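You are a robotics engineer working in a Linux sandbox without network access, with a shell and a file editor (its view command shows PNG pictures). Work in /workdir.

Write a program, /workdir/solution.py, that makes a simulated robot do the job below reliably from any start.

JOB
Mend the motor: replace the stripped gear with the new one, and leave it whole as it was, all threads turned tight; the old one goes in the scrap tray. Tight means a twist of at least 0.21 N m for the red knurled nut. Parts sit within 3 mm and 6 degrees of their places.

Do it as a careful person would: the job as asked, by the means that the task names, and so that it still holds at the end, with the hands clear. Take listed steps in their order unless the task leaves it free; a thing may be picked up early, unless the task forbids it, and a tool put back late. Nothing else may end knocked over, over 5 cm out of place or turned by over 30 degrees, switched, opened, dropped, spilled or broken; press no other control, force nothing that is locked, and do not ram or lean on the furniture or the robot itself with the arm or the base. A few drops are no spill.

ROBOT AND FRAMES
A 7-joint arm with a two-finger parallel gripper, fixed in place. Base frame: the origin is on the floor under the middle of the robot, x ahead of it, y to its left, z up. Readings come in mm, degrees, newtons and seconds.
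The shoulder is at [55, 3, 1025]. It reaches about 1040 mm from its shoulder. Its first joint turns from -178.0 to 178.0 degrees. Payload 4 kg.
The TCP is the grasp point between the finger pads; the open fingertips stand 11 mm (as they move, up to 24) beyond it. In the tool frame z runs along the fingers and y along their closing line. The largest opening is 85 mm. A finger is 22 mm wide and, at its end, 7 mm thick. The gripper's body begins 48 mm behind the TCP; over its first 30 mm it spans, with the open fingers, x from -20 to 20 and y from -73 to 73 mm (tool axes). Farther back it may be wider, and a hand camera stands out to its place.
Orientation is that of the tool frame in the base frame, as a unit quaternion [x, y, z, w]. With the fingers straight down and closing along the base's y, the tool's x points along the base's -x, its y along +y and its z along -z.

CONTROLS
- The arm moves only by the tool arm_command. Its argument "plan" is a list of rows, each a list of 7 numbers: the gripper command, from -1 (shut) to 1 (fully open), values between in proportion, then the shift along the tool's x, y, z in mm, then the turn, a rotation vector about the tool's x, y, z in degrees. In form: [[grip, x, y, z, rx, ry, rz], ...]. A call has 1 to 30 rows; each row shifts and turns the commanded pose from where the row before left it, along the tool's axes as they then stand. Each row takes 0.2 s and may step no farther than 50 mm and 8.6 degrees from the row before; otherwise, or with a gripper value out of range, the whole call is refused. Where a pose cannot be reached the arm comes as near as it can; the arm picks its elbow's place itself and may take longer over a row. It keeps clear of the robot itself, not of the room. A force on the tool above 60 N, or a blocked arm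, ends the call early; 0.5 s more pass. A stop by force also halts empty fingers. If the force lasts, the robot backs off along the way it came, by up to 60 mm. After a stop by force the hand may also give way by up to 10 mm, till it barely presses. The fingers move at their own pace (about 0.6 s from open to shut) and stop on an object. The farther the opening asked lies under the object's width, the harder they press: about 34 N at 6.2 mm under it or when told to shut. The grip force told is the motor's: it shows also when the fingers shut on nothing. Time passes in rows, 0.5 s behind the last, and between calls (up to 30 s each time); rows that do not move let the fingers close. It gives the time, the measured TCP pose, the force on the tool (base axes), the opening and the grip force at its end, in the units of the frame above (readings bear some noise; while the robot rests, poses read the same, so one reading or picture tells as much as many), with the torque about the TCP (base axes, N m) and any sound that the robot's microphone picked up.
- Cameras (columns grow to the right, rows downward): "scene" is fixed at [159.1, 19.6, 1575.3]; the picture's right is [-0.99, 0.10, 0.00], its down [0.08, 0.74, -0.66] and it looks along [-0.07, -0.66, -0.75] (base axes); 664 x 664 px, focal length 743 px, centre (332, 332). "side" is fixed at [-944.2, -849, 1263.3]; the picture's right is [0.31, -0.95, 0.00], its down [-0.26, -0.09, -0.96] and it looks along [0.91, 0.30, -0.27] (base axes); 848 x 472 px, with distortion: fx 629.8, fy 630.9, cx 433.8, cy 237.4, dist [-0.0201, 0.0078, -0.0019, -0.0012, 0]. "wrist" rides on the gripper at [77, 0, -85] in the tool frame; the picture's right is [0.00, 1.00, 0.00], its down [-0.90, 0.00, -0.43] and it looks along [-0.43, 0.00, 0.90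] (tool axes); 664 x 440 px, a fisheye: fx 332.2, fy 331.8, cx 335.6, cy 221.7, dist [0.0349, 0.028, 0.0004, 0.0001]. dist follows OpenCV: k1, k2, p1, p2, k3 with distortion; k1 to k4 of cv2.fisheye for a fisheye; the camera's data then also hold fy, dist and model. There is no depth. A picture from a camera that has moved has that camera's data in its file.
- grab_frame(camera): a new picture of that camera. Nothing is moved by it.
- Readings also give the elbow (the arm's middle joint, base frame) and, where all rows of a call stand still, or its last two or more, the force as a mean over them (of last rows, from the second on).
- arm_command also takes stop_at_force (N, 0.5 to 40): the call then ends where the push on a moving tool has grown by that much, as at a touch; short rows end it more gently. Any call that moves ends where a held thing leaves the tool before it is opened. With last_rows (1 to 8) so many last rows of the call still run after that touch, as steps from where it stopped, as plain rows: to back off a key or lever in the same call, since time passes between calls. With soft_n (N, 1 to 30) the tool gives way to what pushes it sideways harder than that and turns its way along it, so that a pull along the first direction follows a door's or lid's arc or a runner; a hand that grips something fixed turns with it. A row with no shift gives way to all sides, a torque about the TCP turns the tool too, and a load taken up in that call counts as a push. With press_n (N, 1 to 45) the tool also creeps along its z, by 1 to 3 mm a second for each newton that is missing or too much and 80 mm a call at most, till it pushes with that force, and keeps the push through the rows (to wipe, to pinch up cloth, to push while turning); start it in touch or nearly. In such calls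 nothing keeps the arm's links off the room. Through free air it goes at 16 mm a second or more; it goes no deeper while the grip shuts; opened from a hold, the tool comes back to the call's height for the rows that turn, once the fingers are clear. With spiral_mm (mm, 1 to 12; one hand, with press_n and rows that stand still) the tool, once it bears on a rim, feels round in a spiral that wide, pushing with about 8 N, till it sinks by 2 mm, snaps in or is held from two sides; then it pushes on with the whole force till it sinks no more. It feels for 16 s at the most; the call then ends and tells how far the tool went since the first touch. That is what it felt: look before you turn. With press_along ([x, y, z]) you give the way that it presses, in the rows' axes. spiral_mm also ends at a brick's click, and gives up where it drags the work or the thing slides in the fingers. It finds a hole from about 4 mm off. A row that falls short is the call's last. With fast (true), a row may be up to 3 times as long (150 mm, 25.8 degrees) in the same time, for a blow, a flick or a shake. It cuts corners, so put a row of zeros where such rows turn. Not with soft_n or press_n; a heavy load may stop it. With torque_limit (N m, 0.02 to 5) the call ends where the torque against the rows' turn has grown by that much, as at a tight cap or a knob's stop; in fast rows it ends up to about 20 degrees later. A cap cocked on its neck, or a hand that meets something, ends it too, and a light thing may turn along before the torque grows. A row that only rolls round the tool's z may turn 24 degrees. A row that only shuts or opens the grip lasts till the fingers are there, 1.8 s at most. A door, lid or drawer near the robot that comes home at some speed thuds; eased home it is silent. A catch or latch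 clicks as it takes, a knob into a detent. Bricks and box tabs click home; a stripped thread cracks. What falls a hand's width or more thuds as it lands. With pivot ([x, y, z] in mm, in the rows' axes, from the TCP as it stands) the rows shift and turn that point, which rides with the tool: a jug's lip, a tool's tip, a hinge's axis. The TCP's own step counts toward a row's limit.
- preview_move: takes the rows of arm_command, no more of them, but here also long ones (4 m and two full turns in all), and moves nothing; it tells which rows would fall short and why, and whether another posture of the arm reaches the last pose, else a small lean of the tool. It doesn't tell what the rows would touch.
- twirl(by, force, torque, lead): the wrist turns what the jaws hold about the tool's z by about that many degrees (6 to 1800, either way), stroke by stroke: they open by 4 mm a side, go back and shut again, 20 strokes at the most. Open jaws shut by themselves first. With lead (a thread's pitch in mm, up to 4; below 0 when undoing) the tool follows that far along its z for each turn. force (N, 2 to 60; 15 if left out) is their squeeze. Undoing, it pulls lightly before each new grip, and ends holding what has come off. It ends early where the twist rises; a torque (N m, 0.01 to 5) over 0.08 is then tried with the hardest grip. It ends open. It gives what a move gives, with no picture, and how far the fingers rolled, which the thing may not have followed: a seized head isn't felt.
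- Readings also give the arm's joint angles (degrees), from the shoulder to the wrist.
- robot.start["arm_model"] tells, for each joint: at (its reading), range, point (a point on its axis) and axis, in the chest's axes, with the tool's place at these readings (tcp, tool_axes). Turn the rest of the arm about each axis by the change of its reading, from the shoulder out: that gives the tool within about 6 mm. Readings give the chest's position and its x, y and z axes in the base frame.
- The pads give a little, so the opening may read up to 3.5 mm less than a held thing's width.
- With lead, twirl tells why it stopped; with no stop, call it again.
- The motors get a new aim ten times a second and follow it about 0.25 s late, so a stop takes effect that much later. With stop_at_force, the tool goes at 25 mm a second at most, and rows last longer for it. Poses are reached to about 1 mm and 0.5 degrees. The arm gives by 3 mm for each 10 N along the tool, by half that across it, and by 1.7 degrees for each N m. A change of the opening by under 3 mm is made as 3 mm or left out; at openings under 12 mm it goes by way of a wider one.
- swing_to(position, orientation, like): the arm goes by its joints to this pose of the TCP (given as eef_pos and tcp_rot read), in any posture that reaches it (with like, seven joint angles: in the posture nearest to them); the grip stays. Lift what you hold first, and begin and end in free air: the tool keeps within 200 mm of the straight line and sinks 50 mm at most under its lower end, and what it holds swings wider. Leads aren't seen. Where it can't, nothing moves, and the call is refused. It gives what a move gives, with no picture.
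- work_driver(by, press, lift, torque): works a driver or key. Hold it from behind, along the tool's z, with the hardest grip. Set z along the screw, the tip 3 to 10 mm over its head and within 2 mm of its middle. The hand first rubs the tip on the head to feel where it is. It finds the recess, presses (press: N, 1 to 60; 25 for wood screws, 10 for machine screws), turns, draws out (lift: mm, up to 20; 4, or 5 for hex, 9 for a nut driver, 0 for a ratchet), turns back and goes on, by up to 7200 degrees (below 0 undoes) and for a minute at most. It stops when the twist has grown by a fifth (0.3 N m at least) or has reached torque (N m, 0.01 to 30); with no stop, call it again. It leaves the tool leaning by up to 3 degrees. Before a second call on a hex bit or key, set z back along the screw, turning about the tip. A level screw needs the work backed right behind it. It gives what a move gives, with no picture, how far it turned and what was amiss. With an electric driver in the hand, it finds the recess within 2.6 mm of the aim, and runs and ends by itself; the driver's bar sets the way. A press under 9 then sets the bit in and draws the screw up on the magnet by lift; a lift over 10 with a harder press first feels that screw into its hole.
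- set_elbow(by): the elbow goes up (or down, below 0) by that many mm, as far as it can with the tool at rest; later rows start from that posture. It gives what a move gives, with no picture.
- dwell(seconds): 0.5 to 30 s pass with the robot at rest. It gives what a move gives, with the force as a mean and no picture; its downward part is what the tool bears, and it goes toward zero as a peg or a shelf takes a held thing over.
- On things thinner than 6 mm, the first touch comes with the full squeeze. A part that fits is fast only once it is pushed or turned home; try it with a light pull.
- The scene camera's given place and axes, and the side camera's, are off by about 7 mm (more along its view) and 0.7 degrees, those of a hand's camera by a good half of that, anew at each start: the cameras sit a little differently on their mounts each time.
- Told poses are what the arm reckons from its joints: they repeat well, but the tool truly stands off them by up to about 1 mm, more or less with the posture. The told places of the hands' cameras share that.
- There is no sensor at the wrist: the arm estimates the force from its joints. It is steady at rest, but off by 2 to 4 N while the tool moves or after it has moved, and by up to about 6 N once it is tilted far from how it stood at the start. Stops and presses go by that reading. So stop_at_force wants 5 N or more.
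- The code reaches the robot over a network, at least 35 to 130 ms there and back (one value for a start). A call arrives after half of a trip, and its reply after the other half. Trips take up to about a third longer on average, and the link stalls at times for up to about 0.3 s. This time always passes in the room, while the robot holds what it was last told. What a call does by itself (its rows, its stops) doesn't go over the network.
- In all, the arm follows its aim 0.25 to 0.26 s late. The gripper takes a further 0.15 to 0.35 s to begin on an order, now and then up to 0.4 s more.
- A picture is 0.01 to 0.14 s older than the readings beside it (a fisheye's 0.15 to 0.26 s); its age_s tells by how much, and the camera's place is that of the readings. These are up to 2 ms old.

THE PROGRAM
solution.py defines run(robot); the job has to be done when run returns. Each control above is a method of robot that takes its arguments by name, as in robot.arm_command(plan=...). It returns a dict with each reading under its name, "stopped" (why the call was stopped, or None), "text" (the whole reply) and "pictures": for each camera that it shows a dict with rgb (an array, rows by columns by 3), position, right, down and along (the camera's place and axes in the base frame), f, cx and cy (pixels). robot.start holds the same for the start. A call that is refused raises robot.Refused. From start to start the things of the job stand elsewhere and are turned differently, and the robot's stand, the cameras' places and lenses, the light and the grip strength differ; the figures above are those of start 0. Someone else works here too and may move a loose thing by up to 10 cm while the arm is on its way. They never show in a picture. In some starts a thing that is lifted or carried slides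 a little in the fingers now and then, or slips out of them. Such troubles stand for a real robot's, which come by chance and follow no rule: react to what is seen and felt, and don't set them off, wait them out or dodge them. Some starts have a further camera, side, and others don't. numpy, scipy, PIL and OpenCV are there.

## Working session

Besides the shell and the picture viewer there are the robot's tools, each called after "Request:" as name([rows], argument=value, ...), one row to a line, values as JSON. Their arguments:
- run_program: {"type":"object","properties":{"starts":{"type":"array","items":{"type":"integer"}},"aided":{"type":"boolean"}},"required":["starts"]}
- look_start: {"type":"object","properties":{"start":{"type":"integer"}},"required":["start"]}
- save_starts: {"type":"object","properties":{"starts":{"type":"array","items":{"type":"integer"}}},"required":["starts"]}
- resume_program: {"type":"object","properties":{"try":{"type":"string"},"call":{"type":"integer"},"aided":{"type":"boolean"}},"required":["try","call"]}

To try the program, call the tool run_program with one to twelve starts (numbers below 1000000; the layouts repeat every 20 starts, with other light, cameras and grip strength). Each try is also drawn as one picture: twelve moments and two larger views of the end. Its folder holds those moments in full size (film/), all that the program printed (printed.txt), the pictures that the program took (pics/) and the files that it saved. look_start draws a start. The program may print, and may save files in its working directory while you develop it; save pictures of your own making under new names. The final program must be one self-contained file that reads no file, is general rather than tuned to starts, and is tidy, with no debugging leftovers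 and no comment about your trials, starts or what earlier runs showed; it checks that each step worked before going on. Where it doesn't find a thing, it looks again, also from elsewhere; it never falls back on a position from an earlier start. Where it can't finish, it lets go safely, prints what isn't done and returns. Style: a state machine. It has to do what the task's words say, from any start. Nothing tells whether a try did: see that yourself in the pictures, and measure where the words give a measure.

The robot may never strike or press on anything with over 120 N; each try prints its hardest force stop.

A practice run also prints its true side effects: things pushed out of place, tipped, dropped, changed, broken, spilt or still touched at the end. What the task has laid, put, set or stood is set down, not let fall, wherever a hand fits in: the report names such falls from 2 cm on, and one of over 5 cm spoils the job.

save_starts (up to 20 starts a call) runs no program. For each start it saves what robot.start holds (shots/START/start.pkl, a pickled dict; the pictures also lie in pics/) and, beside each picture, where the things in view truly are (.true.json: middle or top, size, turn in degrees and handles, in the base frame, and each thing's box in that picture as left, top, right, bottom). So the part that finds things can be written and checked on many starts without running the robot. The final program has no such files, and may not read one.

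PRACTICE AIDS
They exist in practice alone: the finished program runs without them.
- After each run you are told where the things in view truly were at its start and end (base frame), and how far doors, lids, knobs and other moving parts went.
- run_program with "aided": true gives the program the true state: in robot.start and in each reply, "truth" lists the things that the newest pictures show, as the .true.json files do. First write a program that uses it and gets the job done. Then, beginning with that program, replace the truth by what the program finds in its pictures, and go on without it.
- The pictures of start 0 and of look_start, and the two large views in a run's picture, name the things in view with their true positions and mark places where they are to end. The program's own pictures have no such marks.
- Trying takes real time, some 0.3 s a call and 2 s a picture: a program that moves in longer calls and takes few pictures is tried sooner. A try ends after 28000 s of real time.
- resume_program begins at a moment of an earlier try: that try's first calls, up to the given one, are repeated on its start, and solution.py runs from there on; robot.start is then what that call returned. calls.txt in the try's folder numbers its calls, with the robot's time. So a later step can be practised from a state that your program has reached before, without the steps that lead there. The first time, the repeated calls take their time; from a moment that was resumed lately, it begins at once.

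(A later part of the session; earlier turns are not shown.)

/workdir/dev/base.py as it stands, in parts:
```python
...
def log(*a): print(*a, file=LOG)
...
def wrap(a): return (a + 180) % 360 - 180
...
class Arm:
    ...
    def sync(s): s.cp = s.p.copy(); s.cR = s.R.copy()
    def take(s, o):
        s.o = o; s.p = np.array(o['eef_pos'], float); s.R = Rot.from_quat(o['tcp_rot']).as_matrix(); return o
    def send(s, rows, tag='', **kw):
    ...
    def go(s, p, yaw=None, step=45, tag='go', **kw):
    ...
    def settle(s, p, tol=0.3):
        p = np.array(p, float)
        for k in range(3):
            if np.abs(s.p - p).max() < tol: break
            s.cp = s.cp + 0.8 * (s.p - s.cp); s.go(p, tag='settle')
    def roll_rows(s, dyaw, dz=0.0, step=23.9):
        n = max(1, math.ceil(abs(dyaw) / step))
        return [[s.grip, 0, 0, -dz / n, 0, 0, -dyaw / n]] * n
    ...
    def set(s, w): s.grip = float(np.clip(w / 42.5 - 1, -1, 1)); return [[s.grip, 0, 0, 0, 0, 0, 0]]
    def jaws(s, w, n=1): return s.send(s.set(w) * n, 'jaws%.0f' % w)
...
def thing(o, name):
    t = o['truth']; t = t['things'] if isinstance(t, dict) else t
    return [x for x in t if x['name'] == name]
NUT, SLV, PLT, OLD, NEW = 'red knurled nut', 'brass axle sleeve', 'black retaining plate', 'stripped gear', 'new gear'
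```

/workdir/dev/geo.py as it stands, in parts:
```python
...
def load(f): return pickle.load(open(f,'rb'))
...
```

```bash
cd /workdir; S='s/stopped in row [0-9]*: the force.*by/STOP/; s/ w [0-9.]* [0-9.]*//'; for s in 0 14 3; do grep -A8 'SNAP nut_hover' runs/006_start$s/log.txt | sed "$S" | cut -c1-170; echo; done; grep -B5 'SNAP nut_part' runs/006_start14/log.txt | sed "$S" | cut -c1-170;  grep 'SNAP nut_part' runs/006_start*/log.txt | cut -c1-150; python3 -c "
import pickle,numpy as np
m=pickle.load(open('shots/0/start.pkl','rb'))['arm_model'];P=np.array(m['point']);print(np.linalg.norm(P[3]-P[1]),np.linalg.norm(P[5]-P[3]),np.linalg.norm(P[5]-np.array(m['tcp'])))
for s in range(20):
    m=pickle.load(open(f'shots/{s}/start.pkl','rb'))['arm_model'];print(m['point'][0],end=' ')"
```

```text
216 SNAP nut_hover [178.2, -573.4, 898.8] [('red knurled nut', [179.0, -573.0, 882.0], 179.0, 0)]
217 roll 309.0 [178.7, -573.6, 898.3] e [-0.3, 0.4, 0.3] F [-1.3, 0.0, -0.5] Tz -0.01 j -64 102  HELD [-0.1, 0.5, 11.3] yaw 99 tilt 0
218 settle 309.8 [179.1, -574.0, 896.4] e [0.1, 0.0, 0.4] F [-1.3, 0.6, 0.2] Tz -0.06 j -64 101  HELD [-0.9, 0.5, 11.4] yaw 99 tilt 0
219 settle 310.6 [179.1, -574.0, 896.7] e [0.1, 0.0, 0.7] F [-1.3, 0.6, 0.2] Tz -0.07 j -64 101  HELD [-0.9, 0.5, 10.7] yaw 99 tilt 0
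220 settle 311.4 [179.0, -573.9, 895.5] e [0.0, 0.1, -0.5] F [-1.2, 0.7, -0.2] Tz 0.02 j -64 101  HELD [-0.9, 0.6, 11.5] yaw 99 tilt 0
221 insert 313.9 [178.5, -573.3, 880.9] e [-0.5, 0.7, 0.9] F [-1.4, 0.5, 1.0] Tz -0.01 j -63 101 STOP HELD [0.5, 0.2, 10.9] yaw 99 tilt 0
222 go 314.7 [178.5, -573.3, 880.9] e [-0.5, 0.7, 2.5] F [-2.0, 3.8, 4.4] Tz -0.02 j -63 101  HELD [-0.3, 0.8, 10.9] yaw 99 tilt 0
223 stroke 318.8 [178.1, -574.2, 880.3] e [-0.9, -0.2, 3.1] F [-0.5, 2.8, 7.1] Tz 0.05 j 68 -73  HELD [-0.9, 0.3, 12.3] yaw -140 tilt 0
224 back 323.4 [178.6, -573.9, 877.3] e [-0.4, 0.1, 0.1] F [-1.2, -0.9, -2.1] Tz 0.18 j -68 100  HELD [0.2, 0.3, 9.3] yaw -140 tilt 0

216 SNAP nut_hover [425.9, -537.8, 897.6] [('red knurled nut', [426.0, -539.0, 882.0], 180.0, 1)]
217 roll 310.1 [425.9, -538.2, 896.4] e [-0.1, -0.2, -1.6] F [3.3, -0.3, -0.9] Tz 0.12 j -53 90  HELD [-2.6, -0.5, 12.4] yaw 99 tilt 0
218 settle 311.0 [425.9, -538.2, 896.9] e [-0.1, -0.2, 0.9] F [3.1, 0.3, -0.9] Tz 0.06 j -53 90  HELD [-2.6, -0.5, 11.9] yaw 99 tilt 0
219 settle 311.8 [426.0, -538.0, 895.7] e [0.0, 0.0, -0.3] F [2.7, 0.0, -0.6] Tz 0.09 j -53 90  HELD [-2.8, -0.5, 12.7] yaw 99 tilt 0
220 insert 314.0 [426.0, -538.3, 884.9] e [0.0, -0.3, 4.9] F [3.2, -1.6, 2.6] Tz 0.06 j -53 90 STOP HELD [-2.5, -0.6, 11.9] yaw 99 tilt 0
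221 go 314.8 [426.1, -538.2, 884.9] e [0.1, -0.2, 2.5] F [2.9, -1.1, 5.1] Tz 0.07 j -53 90  HELD [-2.7, -0.7, 12.9] yaw 99 tilt 0
222 stroke 319.2 [425.5, -537.8, 880.8] e [-0.5, 0.2, -0.4] F [-1.6, -0.3, 0.6] Tz -0.05 j 53 -109  HELD [-0.5, -0.1, 11.8] yaw -140 tilt 0
223 back 324.0 [426.0, -537.6, 881.2] e [0.0, 0.4, -0.0] F [3.8, 0.6, -0.8] Tz 0.04 j -58 88  HELD [-0.3, 0.2, 12.2] yaw -141 tilt 0
224 stroke 328.8 [427.1, -538.1, 879.7] e [1.1, -0.1, -0.4] F [5.5, -1.6, -1.1] Tz 0.0 j 54 -109  HELD [1.2, 0.0, 12.7] yaw -20 tilt 0

218 SNAP nut_hover [284.8, -538.1, 898.0] [('red knurled nut', [285.0, -537.0, 882.0], 177.0, 1)]
219 roll 298.9 [285.2, -538.5, 898.7] e [0.2, -0.5, 0.7] F [-0.1, -0.8, -2.3] Tz -0.06 j -70 88  HELD [0.3, -0.5, 16.7] yaw 96 tilt 1
220 settle 299.7 [285.1, -537.7, 895.9] e [0.1, 0.3, -0.1] F [0.7, -0.9, -2.9] Tz -0.06 j -70 88  HELD [0.5, -0.5, 15.9] yaw 96 tilt 1
221 insert 302.0 [284.9, -538.5, 882.0] e [-0.1, -0.5, 2.0] F [0.3, -0.7, 0.2] Tz -0.06 j -70 87 STOP HELD [0.4, -0.2, 12.0] yaw 99 tilt 0
222 go 302.7 [284.9, -538.5, 882.0] e [-0.1, -0.5, 2.5] F [0.0, -2.2, 3.8] Tz -0.03 j -69 87  HELD [0.4, -0.2, 12.0] yaw 99 tilt 0
223 stroke 306.7 [285.1, -538.6, 881.1] e [0.1, -0.6, 2.8] F [-1.2, 0.3, 1.9] Tz -0.01 j 69 -84  HELD [0.2, 0.7, 13.1] yaw -140 tilt 0
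224 back 311.4 [284.2, -537.6, 878.8] e [-0.8, 0.4, 0.5] F [-1.9, 0.2, -2.1] Tz -0.05 j -63 90  HELD [0.1, 0.9, 10.8] yaw -140 tilt 0
225 stroke 315.9 [285.0, -538.6, 878.3] e [0.0, -0.6, 1.1] F [-1.2, -4.3, 1.2] Tz 0.03 j 56 -89  HELD [0.1, 0.6, 11.3] yaw -19 tilt 0
226 pull 317.1 [285.0, -538.6, 878.3] e [0.0, -0.6, -6.4] F [-0.7, -8.1, -11.3] Tz 0.07 j 56 -89  HELD [0.1, 0.6, 11.3] yaw -19 tilt 0

235 back 374.6 [426.3, -537.9, 878.0] e [0.3, 0.1, 0.6] F [1.5, -0.9, -0.4] Tz 0.06 j -53 89  HELD [-0.2, -0.2, 15.0] yaw 102 tilt 0
236 stroke 379.8 [427.2, -538.0, 876.6] e [1.2, 0.0, 0.3] F [4.6, -2.2, -0.4] Tz -0.02 j 53 -109  HELD [1.3, -0.1, 14.6] yaw -138 tilt 0
237 back 384.6 [425.9, -538.0, 877.3] e [-0.1, 0.0, 1.0] F [1.6, -1.0, -1.0] Tz 0.03 j -58 88  HELD [0.1, 0.1, 15.3] yaw -139 tilt 0
238 stroke 389.5 [427.1, -538.1, 876.0] e [1.1, -0.1, 0.9] F [4.7, 0.7, 1.7] Tz -0.02 j 55 -108  HELD [1.2, 0.1, 16.0] yaw -18 tilt 0
239 back 394.4 [426.0, -538.0, 876.6] e [0.0, 0.0, 1.5] F [1.5, 0.6, -0.6] Tz 0.07 j -53 90  HELD [0.0, 0.0, 16.6] yaw -18 tilt 0
241 SNAP nut_part [426.2, -537.8, 876.3] [('red knurled nut', [426.0, -538.0, 860.0], -18.0, 0)]
runs/006_start0/log.txt:242 SNAP nut_part [178.5, -574.2, 871.8] [('red knurled nut', [179.0, -574.0, 860.0], -16.0, 0)]
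runs/006_start14/log.txt:241 SNAP nut_part [426.2, -537.8, 876.3] [('red knurled nut', [426.0, -538.0, 860.0], -18.0, 0)]
runs/006_start3/log.txt:242 SNAP nut_part [284.4, -538.0, 873.5] [('red knurled nut', [285.0, -538.0, 860.0], -19.0, 0)]
runs/006_start8/log.txt:246 SNAP nut_part [632.3, -228.4, 878.2] [('red knurled nut', [632.0, -229.0, 860.0], 27.0, 0)]
420.76058513125963 314.4100189243339 309.50066235793423
[60.0, 0.0, -128.4] [60.0, 0.0, -128.4] [60.0, 0.0, -128.4] [60.0, 0.0, -128.4] [60.0, 0.0, -128.4] [60.0, 0.0, -128.4] [60.0, 0.0, -128.4] [60.0, 0.0, -128.4] [60.0, 0.0, -128.4] [60.0, 0.0, -128.4] [60.0, 0.0, -128.4] [60.0, 0.0, -128.4] [60.0, 0.0, -128.4] [60.0, 0.0, -128.4] [60.0, 0.0, -128.4] [60.0, 0.0, -128.4] [60.0, 0.0, -128.4] [60.0, 0.0, -128.4] [60.0, 0.0, -128.4] [60.0, 0.0, -128.4] 
```

```bash
cd /workdir; cat > dev/e6.py <<'E'
def run(robot):
    try: work(robot)
    except Exception as e:
        import traceback; log(traceback.format_exc()); print('EXC', e)
def work(robot):
    a = Arm(robot)
    c = np.array(thing(robot.start, NUT)[0]['centre']); c[2] = 0
    yaw = thing(robot.start, NUT)[0]['yaw'] + 270; f = np.array([math.cos(math.radians(yaw)), math.sin(math.radians(yaw)), 0]); v = np.array([-f[1], f[0], 0])
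    P = lambda u, w, z: c + u*f + w*v + [0, 0, z]
    a.set(0); a.go(P(0, 0, 950), yaw + 40); a.go(P(0, 0, 900))
    for gap, step in ((8, 23.9), (4, 23.9), (2, 23.9), (2, 12)):
        for d in (239, -239):
            a.go(P(0, 0, 890.5 + gap)); y0 = a.yaw
            o = a.send(a.roll_rows(d, 0, step), 'diptest gap %d step %d' % (gap, step), stop_at_force=8)
            if o['stopped']: a.sync(); a.go(P(0, 0, 910)); a.go(P(0, 0, 910), y0 + d)
    a.set(42); a.go(P(0, 0, 905), yaw + 160); a.go(P(0, 0, 876.5)); a.settle(P(0, 0, 876.5)); a.watch = NUT
    def curve(tag, step, n, lim):
        out = []; t0 = None
        for k in range(n):
            a.watch = None; o = a.take(robot.arm_command(plan=[[-1, 0, 0, 0, 0, 0, -step]]))
            y = math.degrees(math.atan2(a.R[1, 0], a.R[0, 0]))
            out.append((round(y, 1), thing(o, NUT)[0]['yaw'], o['wrist_torque'][2]))
            if 'heard' in o['text']: out.append(o['text'].split('heard')[1][:20])
            if abs(o['wrist_torque'][2]) > lim: break
        a.sync(); a.yaw += wrap(y - a.yaw); log('CURVE', tag, out)
    a.jaws(0); log('T0', a.o['wrist_torque'], a.o['gripper_force'])
    curve('undo', 3, 16, 2)
    curve('redo', -3, 26, 0.62)
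    a.jaws(42); log('T0', a.o['wrist_torque']); a.jaws(0); log('T0', a.o['wrist_torque'])
    curve('undo', 3, 20, 2)
    a.send(a.roll_rows(90), 'roll'); a.jaws(42)
    o = a.take(robot.twirl(by=900, force=15, torque=0.35, lead=1.75)); a.sync(); a.yaw += wrap(math.degrees(math.atan2(a.cR[1, 0], a.cR[0, 0])) - a.yaw); log('CURVE twirl', thing(o, NUT)[0]['yaw'], o['text'].split('\n')[-3:])
    a.jaws(0); log('T0', a.o['wrist_torque'])
    curve('more', -1.5, 30, 0.9)
    a.jaws(42); a.go(P(0, 0, 920))
E
cat dev/base.py dev/e6.py > solution.py
```

```text
(no output)
```

Request:
run_program(starts=[17,9], aided=true)

```text
start 17: the program ran to its end; ended at 157 s after 124 calls; force stops 0; side effects: none; picture: runs/007_start17/film.png
truly, at the start (base frame, mm): new gear middle [216.0, -731.0, 748.0], turned 125.0 degrees; gear middle [242.0, -603.0, 812.0], turned -135.0 degrees; gear middle [280.0, -565.0, 812.0], turned -135.0 degrees; black retaining plate middle [244.0, -568.0, 828.0], turned -135.0 degrees; brass axle sleeve middle [250.0, -573.0, 844.0], turned -135.0 degrees; red knurled nut middle [250.0, -573.0, 859.0], turned -135.0 degrees; stripped gear middle [228.0, -552.0, 812.0], turned -135.0 degrees; scrap tray top [377.0, -474.0, 746.0], turned -135.0 degrees; scrap tray middle [377.0, -474.0, 756.0], turned -135.0 degrees
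truly, at the end (base frame, mm): new gear middle [216.0, -731.0, 748.0], turned 125.0 degrees; gear middle [242.0, -603.0, 812.0], turned -135.0 degrees; gear middle [280.0, -565.0, 812.0], turned -135.0 degrees; black retaining plate middle [244.0, -568.0, 828.0], turned -136.0 degrees; brass axle sleeve middle [250.0, -573.0, 844.0], turned -138.0 degrees; red knurled nut middle [250.0, -573.0, 859.0], turned -161.0 degrees; stripped gear middle [228.0, -552.0, 812.0], turned -135.0 degrees; scrap tray top [377.0, -474.0, 746.0], turned -135.0 degrees; scrap tray middle [377.0, -474.0, 756.0], turned -135.0 degrees; leaflet middle [416.0, -742.0, 875.0], turned -135.0 degrees; green driver board middle [26.0, -773.0, 761.0], turned -45.0 degrees; red lead plug middle [494.0, -391.0, 748.0], turned -135.0 degrees; red rig lead middle [429.0, -275.0, 745.0]; red lead plug middle [545.0, -340.0, 748.0], turned -135.0 degrees; black interface board middle [-36.0, -835.0, 761.0], turned -45.0 degrees; board rest middle [-34.0, -837.0, 749.0], turned -135.0 degrees

start 9: the program ran to its end; ended at 154 s after 124 calls; force stops 0; side effects: none; picture: runs/007_start9/film.png
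truly, at the start (base frame, mm): new gear middle [500.0, -391.0, 748.0], turned 166.0 degrees; gear middle [598.0, -306.0, 812.0], turned -90.0 degrees; gear middle [598.0, -252.0, 812.0], turned -90.0 degrees; black retaining plate middle [574.0, -279.0, 828.0], turned -90.0 degrees; brass axle sleeve middle [582.0, -279.0, 844.0], turned -90.0 degrees; red knurled nut middle [582.0, -279.0, 859.0], turned -90.0 degrees; stripped gear middle [551.0, -279.0, 812.0], turned -90.0 degrees; scrap tray top [602.0, -119.0, 746.0], turned -90.0 degrees; scrap tray middle [602.0, -119.0, 756.0], turned -90.0 degrees; red rig lead middle [497.0, 59.0, 745.0]; red lead plug middle [626.0, 23.0, 748.0], turned -90.0 degrees; red lead plug middle [626.0, 95.0, 748.0], turned -90.0 degrees; yellow rig lead middle [497.0, 194.0, 745.0]; yellow lead plug middle [626.0, 158.0, 748.0], turned -90.0 degrees
truly, at the end (base frame, mm): new gear middle [500.0, -391.0, 748.0], turned 166.0 degrees; gear middle [598.0, -306.0, 812.0], turned -90.0 degrees; gear middle [598.0, -252.0, 812.0], turned -90.0 degrees; black retaining plate middle [574.0, -279.0, 828.0], turned -91.0 degrees; brass axle sleeve middle [582.0, -279.0, 844.0], turned -93.0 degrees; red knurled nut middle [582.0, -279.0, 859.0], turned -116.0 degrees; stripped gear middle [551.0, -279.0, 812.0], turned -90.0 degrees; scrap tray top [602.0, -119.0, 746.0], turned -90.0 degrees; scrap tray middle [602.0, -119.0, 756.0], turned -90.0 degrees; leaflet middle [845.0, -274.0, 875.0], turned -83.0 degrees; green driver board middle [565.0, -578.0, 761.0], turned 0.0 degrees; red lead plug middle [626.0, 23.0, 748.0], turned -90.0 degrees; red rig lead middle [497.0, 59.0, 745.0]; red lead plug middle [626.0, 95.0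, 748.0], turned -90.0 degrees; black interface board middle [565.0, -666.0, 761.0], turned 0.0 degrees; board rest middle [568.0, -666.0, 749.0], turned -90.0 degrees
```

```bash
cd /workdir; for s in 17 9; do echo == $s; grep -h 'diptest\|CURVE\|T0\|Error' runs/007_start$s/log.txt | sed 's/stopped in row [0-9]*: the force.*by/STOP/; s/ w [0-9.]* [0-9.]*//; s/\.0,/,/g; s/), (/|/g; s/, / /g'; done
```

```text
== 17
4 diptest gap 8 step 23 8.5 [249.9 -573.1 898.2] e [-0.1 -0.1 -0.3] F [-0.7 -0.5 -0.9] Tz 0.06 j -63 97  
6 diptest gap 8 step 23 13.3 [250.6 -572.7 898.6] e [0.6 0.3 0.1] F [0.4 -0.8 0.3] Tz -0.08 j 64 -85  
8 diptest gap 4 step 23 18.2 [250.2 -572.9 895.0] e [0.2 0.1 0.5] F [0.4 0.5 -0.6] Tz 0.08 j -61 98  
10 diptest gap 4 step 23 23.0 [250.9 -573.2 895.1] e [0.9 -0.2 0.6] F [-1.2 1.4 -1.1] Tz 0.07 j 60 -86  
12 diptest gap 2 step 23 27.9 [249.8 -573.3 893.1] e [-0.2 -0.3 0.6] F [0.6 0.4 -0.3] Tz 0.04 j -62 97  
14 diptest gap 2 step 23 32.9 [250.6 -573.3 893.2] e [0.6 -0.3 0.7] F [-0.1 1.6 -0.8] Tz -0.07 j 62 -85  
16 diptest gap 2 step 12 38.5 [249.8 -573.4 892.9] e [-0.2 -0.4 0.4] F [0.2 2.2 -0.5] Tz -0.02 j 11 131  
18 diptest gap 2 step 12 43.9 [250.5 -573.2 892.9] e [0.5 -0.2 0.4] F [0.4 -0.2 -0.2] Tz 0.09 j 61 -86  
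T0 [0.05 -0.27 0.15] 32.9
CURVE undo [(-62.1 -134 0.03|-59.1 -131 -0.14|-56.2 -128 0.06|-53.3 -125 -0.01|-50.2 -122 -0.04|-47.1 -119 0.03|-44.3 -116 -0.08|-41.1 -113 0.09|-38.1 -110 -0.02|-34.9 -107 -0.04|-32.2 -104 0.05|-29.2 -101 -0.1|-26.2 -99 -0.05|-23.2 -96 -0.04|-20 -92 0.06|-17.1 -90 0.1)]
CURVE redo [(-19.9 -92 -0.01|-22.6 -95 -0.01|-25.9 -99 0.01|-29 -102 0.08|-31.9 -105 -0.06|-35 -108 0.04|-37.9 -111 -0.05|-41 -114 0.09|-44 -117 0.13|-47 -120 0.0|-49.8 -123 -0.02|-52.9 -126 0.09|-56.1 -129 0.11|-58.8 -132 0.06|-61.8 -135 0.1|-64.7 -138 0.23|-67.7 -141 0.25|-70.5 -143 0.28|-73.5 -146 0.01|-76.4 -149 0.36|-79.1 -152 0.42|-81.8 -154 0.39|-85.1 -157 0.62|-88.4 -157 0.45|-91.5 -157 0.39|-94.5 -158 0.46)]
T0 [0.17 -0.1 0.06]
T0 [0.08 -0.13 0.1]
CURVE undo [(-92.3 -157 -0.17|-89.4 -157 -0.17|-86.1 -157 0.02|-83.5 -157 -0.22|-80.7 -157 -0.42|-78 -155 -0.54|-74.5 -151 -0.21|-71.4 -148 -0.11|-68.5 -146 -0.14|-65.3 -142 -0.17|-62.5 -140 -0.02|-59.2 -136 -0.01|-56.1 -133 0.09|-53.3 -130 -0.02|-50.2 -127 -0.03|-47.3 -124 0.05|-44 -121 0.12|-41.1 -118 -0.02|-38.1 -115 0.04|-35.1 -112 0.03)]
CURVE twirl -152.0 ['fingers rolled: 122.0' 'strokes: 3' 'stopped: the twist at the wrist rose to the torque asked for']
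T0 [-0.21 -0.03 -0.04]
CURVE more [(-17.8 -153 0.45|-19.2 -154 0.51|-20.5 -154 0.43|-21.9 -155 0.44|-23.3 -156 0.55|-24.8 -157 0.61|-26.5 -158 0.54|-28.1 -158 0.54|-29.4 -158 0.51|-31.6 -159 0.26|-32.8 -159 0.54|-34.3 -159 0.6|-35.9 -159 0.3|-37.6 -160 0.15|-38.8 -160 0.35|-40.4 -160 0.3|-41.9 -160 0.41|-43.3 -160 0.36|-44.8 -160 0.19|-46.5 -160 0.2|-48.3 -160 0.26|-49.7 -160 0.28|-51.1 -160 0.31|-52.6 -160 0.29|-53.9 -160 0.24|-55.3 -160 0.41|-56.6 -160 0.39|-57.8 -161 0.62|-59.3 -161 0.63|-61 -161 0.64)]
== 9
4 diptest gap 8 step 23 7.8 [581.4 -279.7 899.4] e [-0.6 -0.7 0.9] F [-1 -0.1 -2.2] Tz 0.0 j -69 95  
6 diptest gap 8 step 23 12.6 [581.7 -279.8 898.9] e [-0.3 -0.8 0.4] F [-1.6 -0.7 -0.9] Tz 0.08 j 63 -82  
8 diptest gap 4 step 23 17.4 [581.7 -279.6 895.3] e [-0.3 -0.6 0.8] F [-2.6 -1.3 -1.2] Tz -0.03 j -66 96  
10 diptest gap 4 step 23 22.1 [581.7 -279.7 894.9] e [-0.3 -0.7 0.4] F [-0.2 -0.3 -1.5] Tz 0.04 j 65 -81  
12 diptest gap 2 step 23 26.9 [582 -280 892.8] e [0 -1 0.3] F [-1.8 0.7 0.8] Tz 0.02 j -67 96  
14 diptest gap 2 step 23 31.6 [581.3 -279.8 893.0] e [-0.7 -0.8 0.5] F [-0.5 0.8 -1.4] Tz -0.06 j 66 -80  
16 diptest gap 2 step 12 37.1 [582 -280 892.8] e [0 -1 0.3] F [-1.5 -1.7 -0.2] Tz -0.01 j 15 135  
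18 diptest gap 2 step 12 42.5 [581.6 -279.7 892.4] e [-0.4 -0.7 -0.1] F [0.7 -2.3 -0.2] Tz -0.09 j 66 -81  
T0 [-0.14 0.1 0.09] 31.8
CURVE undo [(-17.1 -89 -0.11|-14.3 -86 0.05|-11.3 -83 0.08|-8 -80 -0.04|-5.2 -77 0.03|-2.1 -74 0.12|0.9 -71 0.0|4.1 -68 0.12|6.8 -65 -0.01|10 -62 0.04|13 -59 0.07|16.1 -56 0.07|18.6 -54 0.1|21.9 -50 -0.03|25 -47 0.04|28 -44 -0.01)]
CURVE redo [(24.7 -48 0.02|22 -50 0.01|19 -53 0.03|16.1 -56 0.07|13.1 -59 0.16|9.9 -63 0.07|7.1 -65 0.05|4.1 -69 0.04|0.9 -72 0.07|-2.1 -75 0.09|-4.8 -77 0.09|-7.9 -81 0.09|-10.8 -84 0.05|-13.9 -87 0.06|-16.8 -90 0.2|-19.8 -93 0.18|-22.6 -95 0.18|-25.7 -98 0.24|-28.5 -101 0.17|-31.3 -104 0.41|-34.4 -107 0.5|-36.9 -109 0.43|-40.3 -110 0.49|-43.3 -111 0.43|-46.4 -111 0.35|-49.5 -111 0.21)]
T0 [0.19 -0.15 0.04]
T0 [0.23 -0.38 -0.07]
CURVE undo [(-47.3 -111 -0.24|-44.4 -111 -0.04|-41.4 -111 -0.1|-38.4 -111 0.01|-35.6 -110 -0.38|-32.9 -109 -0.43|-29.7 -106 -0.24|-26.5 -103 -0.19|-23.2 -100 -0.18|-20.3 -97 -0.01|-17.2 -94 -0.08|-14.4 -91 -0.05|-11.3 -88 -0.14|-8.1 -85 -0.05|-4.9 -82 -0.02|-1.9 -79 0.02|0.7 -76 -0.01|3.9 -73 0.04|7 -70 0.01|9.8 -67 0.13)]
CURVE twirl -107.0 ['fingers rolled: 122.0' 'strokes: 3' 'stopped: the twist at the wrist rose to the torque asked for']
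T0 [0.35 0.3 0.01]
CURVE more [(26.8 -108 0.36|25.3 -108 0.43|24 -109 0.48|22.7 -110 0.57|21.3 -111 0.57|19.5 -112 0.6|18.1 -113 0.6|16.3 -113 0.46|14.8 -113 0.49|12.9 -114 0.2|12 -114 0.39|10.1 -114 0.35|8.6 -114 0.35|7 -114 0.48|5.7 -114 0.4|3.8 -114 0.3|2.6 -114 0.32|0.9 -114 0.31|-0.3 -114 0.3|-2.1 -114 0.24|-3.6 -114 0.04|-5.2 -114 0.03|-6.4 -114 0.31|-7.9 -114 0.38|-9.3 -115 0.47|-10.7 -115 0.51|-11.9 -115 0.55|-13.4 -115 0.59|-14.8 -116 0.53|-16.4 -116 0.41)]
```

```bash
cd /workdir; ls; ls dev runs; cat dev/base.py
```

```text
dev
pics
runs
shots
solution.py
start0
dev:
base.py
e1.py
e2.py
e3.py
e4.py
e5.py
e6.py
geo.py
held.py
mont.py

runs:
002_start12
003_start12
004_start12
005_start13
005_start6
006_start0
006_start14
006_start3
006_start8
007_start17
007_start9
import math, pickle, time
import numpy as np, cv2
from scipy.spatial.transform import Rotation as Rot
LOG = open('log.txt', 'w', buffering=1)
def log(*a): print(*a, file=LOG)
def down(yaw, tilt=0.0):
    c, s = math.cos(math.radians(yaw)), math.sin(math.radians(yaw))
    R = np.array([[c, s, 0], [s, -c, 0], [0, 0, -1.0]])
    return R @ Rot.from_euler('y', tilt, degrees=True).as_matrix()
def tip(w): return math.sqrt(57.15**2 - (w/2-4.9)**2) - 32.65
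def wrap(a): return (a + 180) % 360 - 180
def azim(p): return math.degrees(math.atan2(p[1]-3, p[0]-55))
def r1(x): return np.round(np.array(x, float), 1).tolist()
class Arm:
    def __init__(s, robot):
        s.r = robot; s.take(robot.start); s.grip = 1.0; s.sync(); s.watch = None; s.n = 0
        y = math.degrees(math.atan2(s.R[1, 0], s.R[0, 0])); j7 = robot.start['joint angles'][6]
        s.yaw = azim(s.p) + j7 + wrap(y - azim(s.p) - j7)
    def sync(s): s.cp = s.p.copy(); s.cR = s.R.copy()
    def take(s, o):
        s.o = o; s.p = np.array(o['eef_pos'], float); s.R = Rot.from_quat(o['tcp_rot']).as_matrix(); return o
    def send(s, rows, tag='', **kw):
        rows = [[float(x) for x in r] for r in rows]
        for i in range(0, len(rows), 30):
            part = rows[i:i+30]; p0 = s.cp.copy()
            o = s.take(s.r.arm_command(plan=part, **kw)); s.n += 1
            for r in part:
                s.cp = s.cp + s.cR @ np.array(r[1:4]); s.cR = s.cR @ Rot.from_rotvec(r[4:], degrees=True).as_matrix()
            if o['stopped']:
                s.show(tag); d = s.cp - p0
                if 'line' in o['stopped'] and d @ d > 0 and 'torque_limit' not in kw: s.cp = p0 + d * ((s.p - p0) @ d) / (d @ d)
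                else: s.sync()
                break
            if 'press_n' in kw: s.show(tag); s.sync(); break
        else: s.show(tag)
        s.yaw += sum(-r[6] for r in rows) if not o['stopped'] else 0
        s.yaw += wrap(math.degrees(math.atan2(s.cR[1, 0], s.cR[0, 0])) - s.yaw)
        return o
    def go(s, p, yaw=None, step=45, tag='go', **kw):
        p = np.array(p, float)
        if yaw is None: yaw = s.yaw
        else: yaw = min((y for y in yaw + 360.0 * np.arange(-3, 4) if abs(y - azim(p)) <= 200), key=lambda y: abs(y - s.yaw))
        dy = yaw - s.yaw; err = Rot.from_matrix(s.cR.T @ down(s.yaw)).as_rotvec(degrees=True)
        n = max(1, math.ceil(np.linalg.norm(p - s.cp) / step), math.ceil(abs(dy) / 8), math.ceil(np.linalg.norm(err) / 2))
        out = []; Rk = s.cR; d = (p - s.cp) / n
        for k in range(1, n + 1):
            Rn = down(s.yaw + dy * k / n) @ Rot.from_rotvec(-err * (1 - k / n), degrees=True).as_matrix()
            out.append([s.grip, *(Rk.T @ d), *Rot.from_matrix(Rk.T @ Rn).as_rotvec(degrees=True)]); Rk = Rn
        return s.send(out, tag, **kw)
    def settle(s, p, tol=0.3):
        p = np.array(p, float)
        for k in range(3):
            if np.abs(s.p - p).max() < tol: break
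            s.cp = s.cp + 0.8 * (s.p - s.cp); s.go(p, tag='settle')
    def roll_rows(s, dyaw, dz=0.0, step=23.9):
        n = max(1, math.ceil(abs(dyaw) / step))
        return [[s.grip, 0, 0, -dz / n, 0, 0, -dyaw / n]] * n
    def show(s, tag):
        o = s.o; extra = ''
        if s.watch:
            for t in thing(o, s.watch):
                if 'centre' in t: extra = 'HELD %s yaw %.0f tilt %s' % (r1(s.R.T @ (np.array(t['centre']) - s.p)), t['yaw'], t['tilt'])
        snd = [l for l in o['text'].split('\n') if l.startswith(('sound', 'heard', 'micro'))]
        log(s.n, tag, o['time_s'], o['eef_pos'], 'e', r1(s.p - s.cp), 'F', o['ft_force'], 'Tz', o['wrist_torque'][2], 'w', o['width'], o['gripper_force'], 'j', round(o['joint angles'][2]), round(o['joint angles'][6]), (o['stopped'] or '')[:50], extra, *snd)
    def set(s, w): s.grip = float(np.clip(w / 42.5 - 1, -1, 1)); return [[s.grip, 0, 0, 0, 0, 0, 0]]
    def jaws(s, w, n=1): return s.send(s.set(w) * n, 'jaws%.0f' % w)
    def snap(s, name, *names, cam='wrist'):
        s.take(s.r.dwell(seconds=0.5)); o = s.r.grab_frame(camera=cam); s.n += 2
        d = dict(o['pictures'][cam]); d['eef'] = s.p.copy(); d['R'] = s.R.copy(); d['truth'] = o.get('truth'); d['width']=s.o['width']
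        pickle.dump(d, open(name + '.pkl', 'wb'))
        log(s.n, 'SNAP', name, r1(s.p), [(t['name'], t['centre'], t['yaw'], t['tilt']) for n in names for t in thing(o, n) if 'centre' in t])
        return o
def thing(o, name):
    t = o['truth']; t = t['things'] if isinstance(t, dict) else t
    return [x for x in t if x['name'] == name]
NUT, SLV, PLT, OLD, NEW = 'red knurled nut', 'brass axle sleeve', 'black retaining plate', 'stripped gear', 'new gear'
```

```bash
cd /workdir; cat dev/e5.py; cat dev/geo.py; cat dev/mont.py
```

```text
def run(robot):
    try: work(robot)
    except Exception as e:
        import traceback; log(traceback.format_exc()); print('EXC', e)
def work(robot):
    a = Arm(robot)
    c = np.array(thing(robot.start, NUT)[0]['centre']); c[2] = 0
    yaw = thing(robot.start, NUT)[0]['yaw'] + 270; f = np.array([math.cos(math.radians(yaw)), math.sin(math.radians(yaw)), 0]); v = np.array([-f[1], f[0], 0])
    P = lambda u, w, z: c + u*f + w*v + [0, 0, z]
    Z = lambda p, z: np.array([p[0], p[1], z])
    a.go(P(90, 0, 1040), yaw); o = a.snap('s0')
    new = np.array((thing(o, NEW) or thing(robot.start, NEW))[0]['centre']); tray = np.array(thing(o, 'scrap tray')[0]['top'])
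    spots = []
    for u, w in sorted(((u, w) for u in range(-40, 170, 10) for w in range(-250, 160, 10)), key=lambda q: math.hypot(q[0]-100, q[1])):
        p = P(u, w, 0)
        if math.hypot(max(abs(u)-65, 0), max(abs(w)-70, 0)) > 55 and np.hypot(*(p-new)[:2]) > 70 and np.hypot(*(p-tray)[:2]) > 120 and all(np.hypot(*(p-q)[:2]) > 75 for q in spots): spots.append(p)
    a.go(P(0, 0, 900), yaw); a.snap('s1')
    a.go(P(0, 0, 900), yaw + 90); a.snap('s2')
    a.go(P(0, 0, 900), yaw + 180); a.snap('s3')
    a.go(P(-20, 0, 970), yaw + 180); a.snap('s4')
    a.set(0); a.go(P(0, 0, 900), yaw + 40); a.go(P(0, 0, 885), step=2, stop_at_force=6, tag='touchnut'); a.go(P(0, 0, 900))
    a.jaws(42); a.go(P(0, 0, 876.5)); a.settle(P(0, 0, 876.5)); a.watch = NUT
    for k in range(14):
        a.send(a.set(0) + a.roll_rows(239, 239/360*1.75), 'stroke')
        if k >= 8:
            z = a.p[2]; a.send([[a.grip, 0, 0, -2.5, 0, 0, 0]]*2, 'pull')
            if a.p[2] - z > 2: break
            a.send([[a.grip, 0, 0, 5, 0, 0, 0]], 'unpull')
        a.send(a.set(42) + a.roll_rows(-239), 'back')
    a.go(P(0, 0, 900)); a.send(a.roll_rows(-279), 'roll'); a.go(P(0, 0, 900), yaw); a.snap('nut_off', NUT)
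    parked = {}
    def park(name, tag, spot, ztcp, opening):
        a.go(Z(spot, a.cp[2]), yaw); a.go(Z(spot, ztcp + 8)); a.go(Z(spot, ztcp - 4), step=3, stop_at_force=6, tag='setdown'); a.snap(tag + '_down', name)
        z = a.p[2]; a.jaws(opening); a.watch = None; a.go(a.cp + [0, 0, 45]); a.snap(tag + '_parked', name); a.go(Z(spot, 915)); parked[name] = (spot, z)
    park(NUT, 'nut', spots[0], 742 + 24, 46)
    a.set(34); a.go(P(0, 0, 915), yaw); a.go(P(0, 0, 838 + tip(20)), step=20); a.settle(P(0, 0, 838 + tip(20))); a.watch = SLV; a.jaws(0); a.snap('slv_on', SLV)
    a.go(P(0, 0, 900), step=8, tag='lift'); a.snap('slv_off', SLV)
    park(SLV, 'slv', spots[1], 742 + 26, 36)
    a.set(36); a.go(P(0, 0, 915), yaw); a.go(P(0, 0, 825.5 + tip(26)), step=20); a.settle(P(0, 0, 825.5 + tip(26))); a.watch = PLT; a.jaws(0); a.snap('plt_on', PLT)
    a.go(P(0, 0, 904), step=8, tag='lift'); a.snap('plt_off', PLT)
    park(PLT, 'plt', spots[2], 742 + 29, 38)
    a.set(50); a.go(P(31, 0, 915), yaw); a.go(P(31, 0, 804.5 + tip(40)), step=20); a.settle(P(31, 0, 804.5 + tip(40))); a.watch = OLD; a.jaws(0); a.snap('old_on', OLD)
    for k in range(4): a.go(a.cp + [0, 0, 7], step=4, tag='lift')
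    a.snap('old_off', OLD)
    a.go(P(31, 0, 870)); tray = np.array(thing(a.o, 'scrap tray')[0]['top']) if thing(a.o, 'scrap tray') else tray
    a.go(P(60, 0, 915)); a.go(Z(tray, 915), yaw); a.snap('tray', OLD); a.go(Z(tray, 746 + 32)); a.go(Z(tray, 746 + 18), step=3, stop_at_force=6, tag='setdown'); a.jaws(48); a.watch = None; a.go(Z(tray, 915))
    a.set(0); a.go(P(0, 0, 900), yaw); a.go(P(0, 0, 885), step=2, stop_at_force=6, tag='touchaxle'); a.go(P(0, 0, 900))
    a.go(P(31, 0, 900)); a.go(P(31, 0, 860)); a.go(P(31, 0, 843), step=2, stop_at_force=6, tag='touchpin'); a.go(P(31, 0, 915))
    def fetch(name, tag, p, z, opening, hy):
        a.set(opening); a.go(Z(p, 915), hy); a.go(Z(p, z + 45)); o = a.snap(tag + '_seen', name)
        t = thing(o, name)[0]; q = np.array(t['centre'])
        if name == PLT: q = q + 7.9 * np.array([math.cos(math.radians(t['yaw'] + 90)), math.sin(math.radians(t['yaw'] + 90)), 0])
        if np.hypot(*(q - p)[:2]) > 3: log('MOVED', name, r1(q - p)); p = q; a.go(Z(p, z + 45))
        a.go(Z(p, z), step=20); a.settle(Z(p, z)); a.watch = name; a.jaws(0); a.snap(tag + '_got', name); a.go(Z(p, 915), tag='lift')
    def put(name, tag, u, hover, seat, opening):
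        a.go(P(u + 25 * (u > 0), 0, 915), yaw); a.go(P(u, 0, hover), step=20); a.settle(P(u, 0, hover)); a.snap(tag + '_hover', name)
        a.go(P(u, 0, seat - 3), step=3, stop_at_force=8, tag='insert'); log('   short by', round(a.p[2] - seat, 1))
        if name == NUT: return
        a.jaws(opening); a.watch = None; a.go(P(u, 0, 905), step=20); a.snap(tag + '_done', name)
    d = (new - c); un, vn = d @ f, d @ v
    hy = yaw if un > -70 or abs(vn) > 110 else yaw + 180
    fetch(NEW, 'new', new, 743 + tip(40), 54, hy); put(NEW, 'new', 31, 858, 807 + tip(40), 50)
    fetch(PLT, 'plt', *parked[PLT], 38, yaw); put(PLT, 'plt', 0, 902, 825.5 + tip(26), 36)
    fetch(SLV, 'slv', *parked[SLV], 36, yaw); put(SLV, 'slv', 0, 898, 838 + tip(20), 34)
    fetch(NUT, 'nut', *parked[NUT], 46, yaw); a.go(P(0, 0, 915), yaw); a.go(P(0, 0, 898)); a.settle(P(0, 0, 898)); a.snap('nut_hover', NUT)
    a.send(a.roll_rows(279), 'roll'); a.settle(P(0, 0, 896)); a.go(P(0, 0, 880), step=2, stop_at_force=6, tag='insert')
    a.go(a.cp - [0, 0, 2.5])
    for k in range(8):
        o = a.send(a.set(0) + a.roll_rows(-239, -239/360*1.75), 'stroke')
        if k == 1:
            a.send([[a.grip, 0, 0, -2.5, 0, 0, 0]]*3, 'pull'); a.send([[a.grip, 0, 0, 5.5, 0, 0, 0]], 'unpull')
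        a.send(a.set(42) + a.roll_rows(239), 'back')
    a.snap('nut_part', NUT)
    for k in range(2):
        o = a.take(robot.twirl(by=900, force=15, torque=0.35, lead=1.75)); a.sync(); a.show('twirl'); log(o['text'].split('\n')[-3:])
        if 'stopped' in o['text']: break
    a.grip = 0.1
    a.yaw += wrap(math.degrees(math.atan2(a.cR[1, 0], a.cR[0, 0])) - a.yaw)
    a.send([[a.grip, 0, 0, -40, 0, 0, 0]]); a.snap('end', NUT, SLV, PLT, NEW)
import pickle, math, numpy as np, cv2
from scipy.spatial.transform import Rotation as Rot
from scipy.optimize import least_squares
def load(f): return pickle.load(open(f,'rb'))
def camRT(p, delta=None):
    R=np.array([p['right'],p['down'],p['along']],float).T; t=np.array(p['position'],float)
    if delta is not None: t=t+R@delta[:3]; R=R@Rot.from_rotvec(delta[3:],degrees=True).as_matrix()
    return R,t
def proj(p,X,delta=None):
    R,t=camRT(p,delta); c=(np.asarray(X,float)-t)@R
    if p.get('model')=='fisheye':
        r=np.hypot(c[...,0],c[...,1])+1e-9; th=np.arctan2(r,c[...,2]); k=p['dist']; t2=th*th
        s=th*(1+t2*(k[0]+t2*(k[1]+t2*(k[2]+t2*k[3]))))/r
    else: s=1/c[...,2]
    return np.stack([p['cx']+p['f']*c[...,0]*s,p['cy']+p.get('fy',p['f'])*c[...,1]*s],-1)
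def ortho(p,c,yaw,z,half,res,delta=None):
    g=np.arange(-half,half+1e-6,res); f=np.array([math.cos(math.radians(yaw)),math.sin(math.radians(yaw))]); v=np.array([-f[1],f[0]])
    U,V=np.meshgrid(-g,-g,indexing='ij')
    X=np.dstack([c[0]+U*f[0]+V*v[0],c[1]+U*f[1]+V*v[1],np.full(U.shape,z,float)])
    uv=proj(p,X,delta).astype(np.float32)
    return cv2.remap(p['rgb'],uv[...,0],uv[...,1],cv2.INTER_CUBIC)
import sys,pickle,numpy as np
from PIL import Image, ImageDraw
def mont(files,out,cols=2,scale=1.0,crop=None):
    ims=[]
    for f in files:
        im=Image.fromarray(pickle.load(open(f,'rb'))['rgb']) if f.endswith('pkl') else Image.open(f).convert('RGB')
        if crop: im=im.crop(crop)
        im=im.resize((int(im.width*scale),int(im.height*scale)),Image.LANCZOS)
        ImageDraw.Draw(im).text((3,3),f.split('/')[-1],fill=(255,0,255)); ims.append(im)
    w=max(i.width for i in ims);h=max(i.height for i in ims)
    M=Image.new('RGB',(w*cols,h*((len(ims)+cols-1)//cols)))
    for k,i in enumerate(ims): M.paste(i,(k%cols*w,k//cols*h))
    M.save(out)
if __name__=='__main__':
    crop=None if sys.argv[4]=='-' else tuple(map(int,sys.argv[4].split(',')))
    mont(sys.argv[5:],sys.argv[1],int(sys.argv[2]),float(sys.argv[3]),crop)
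```

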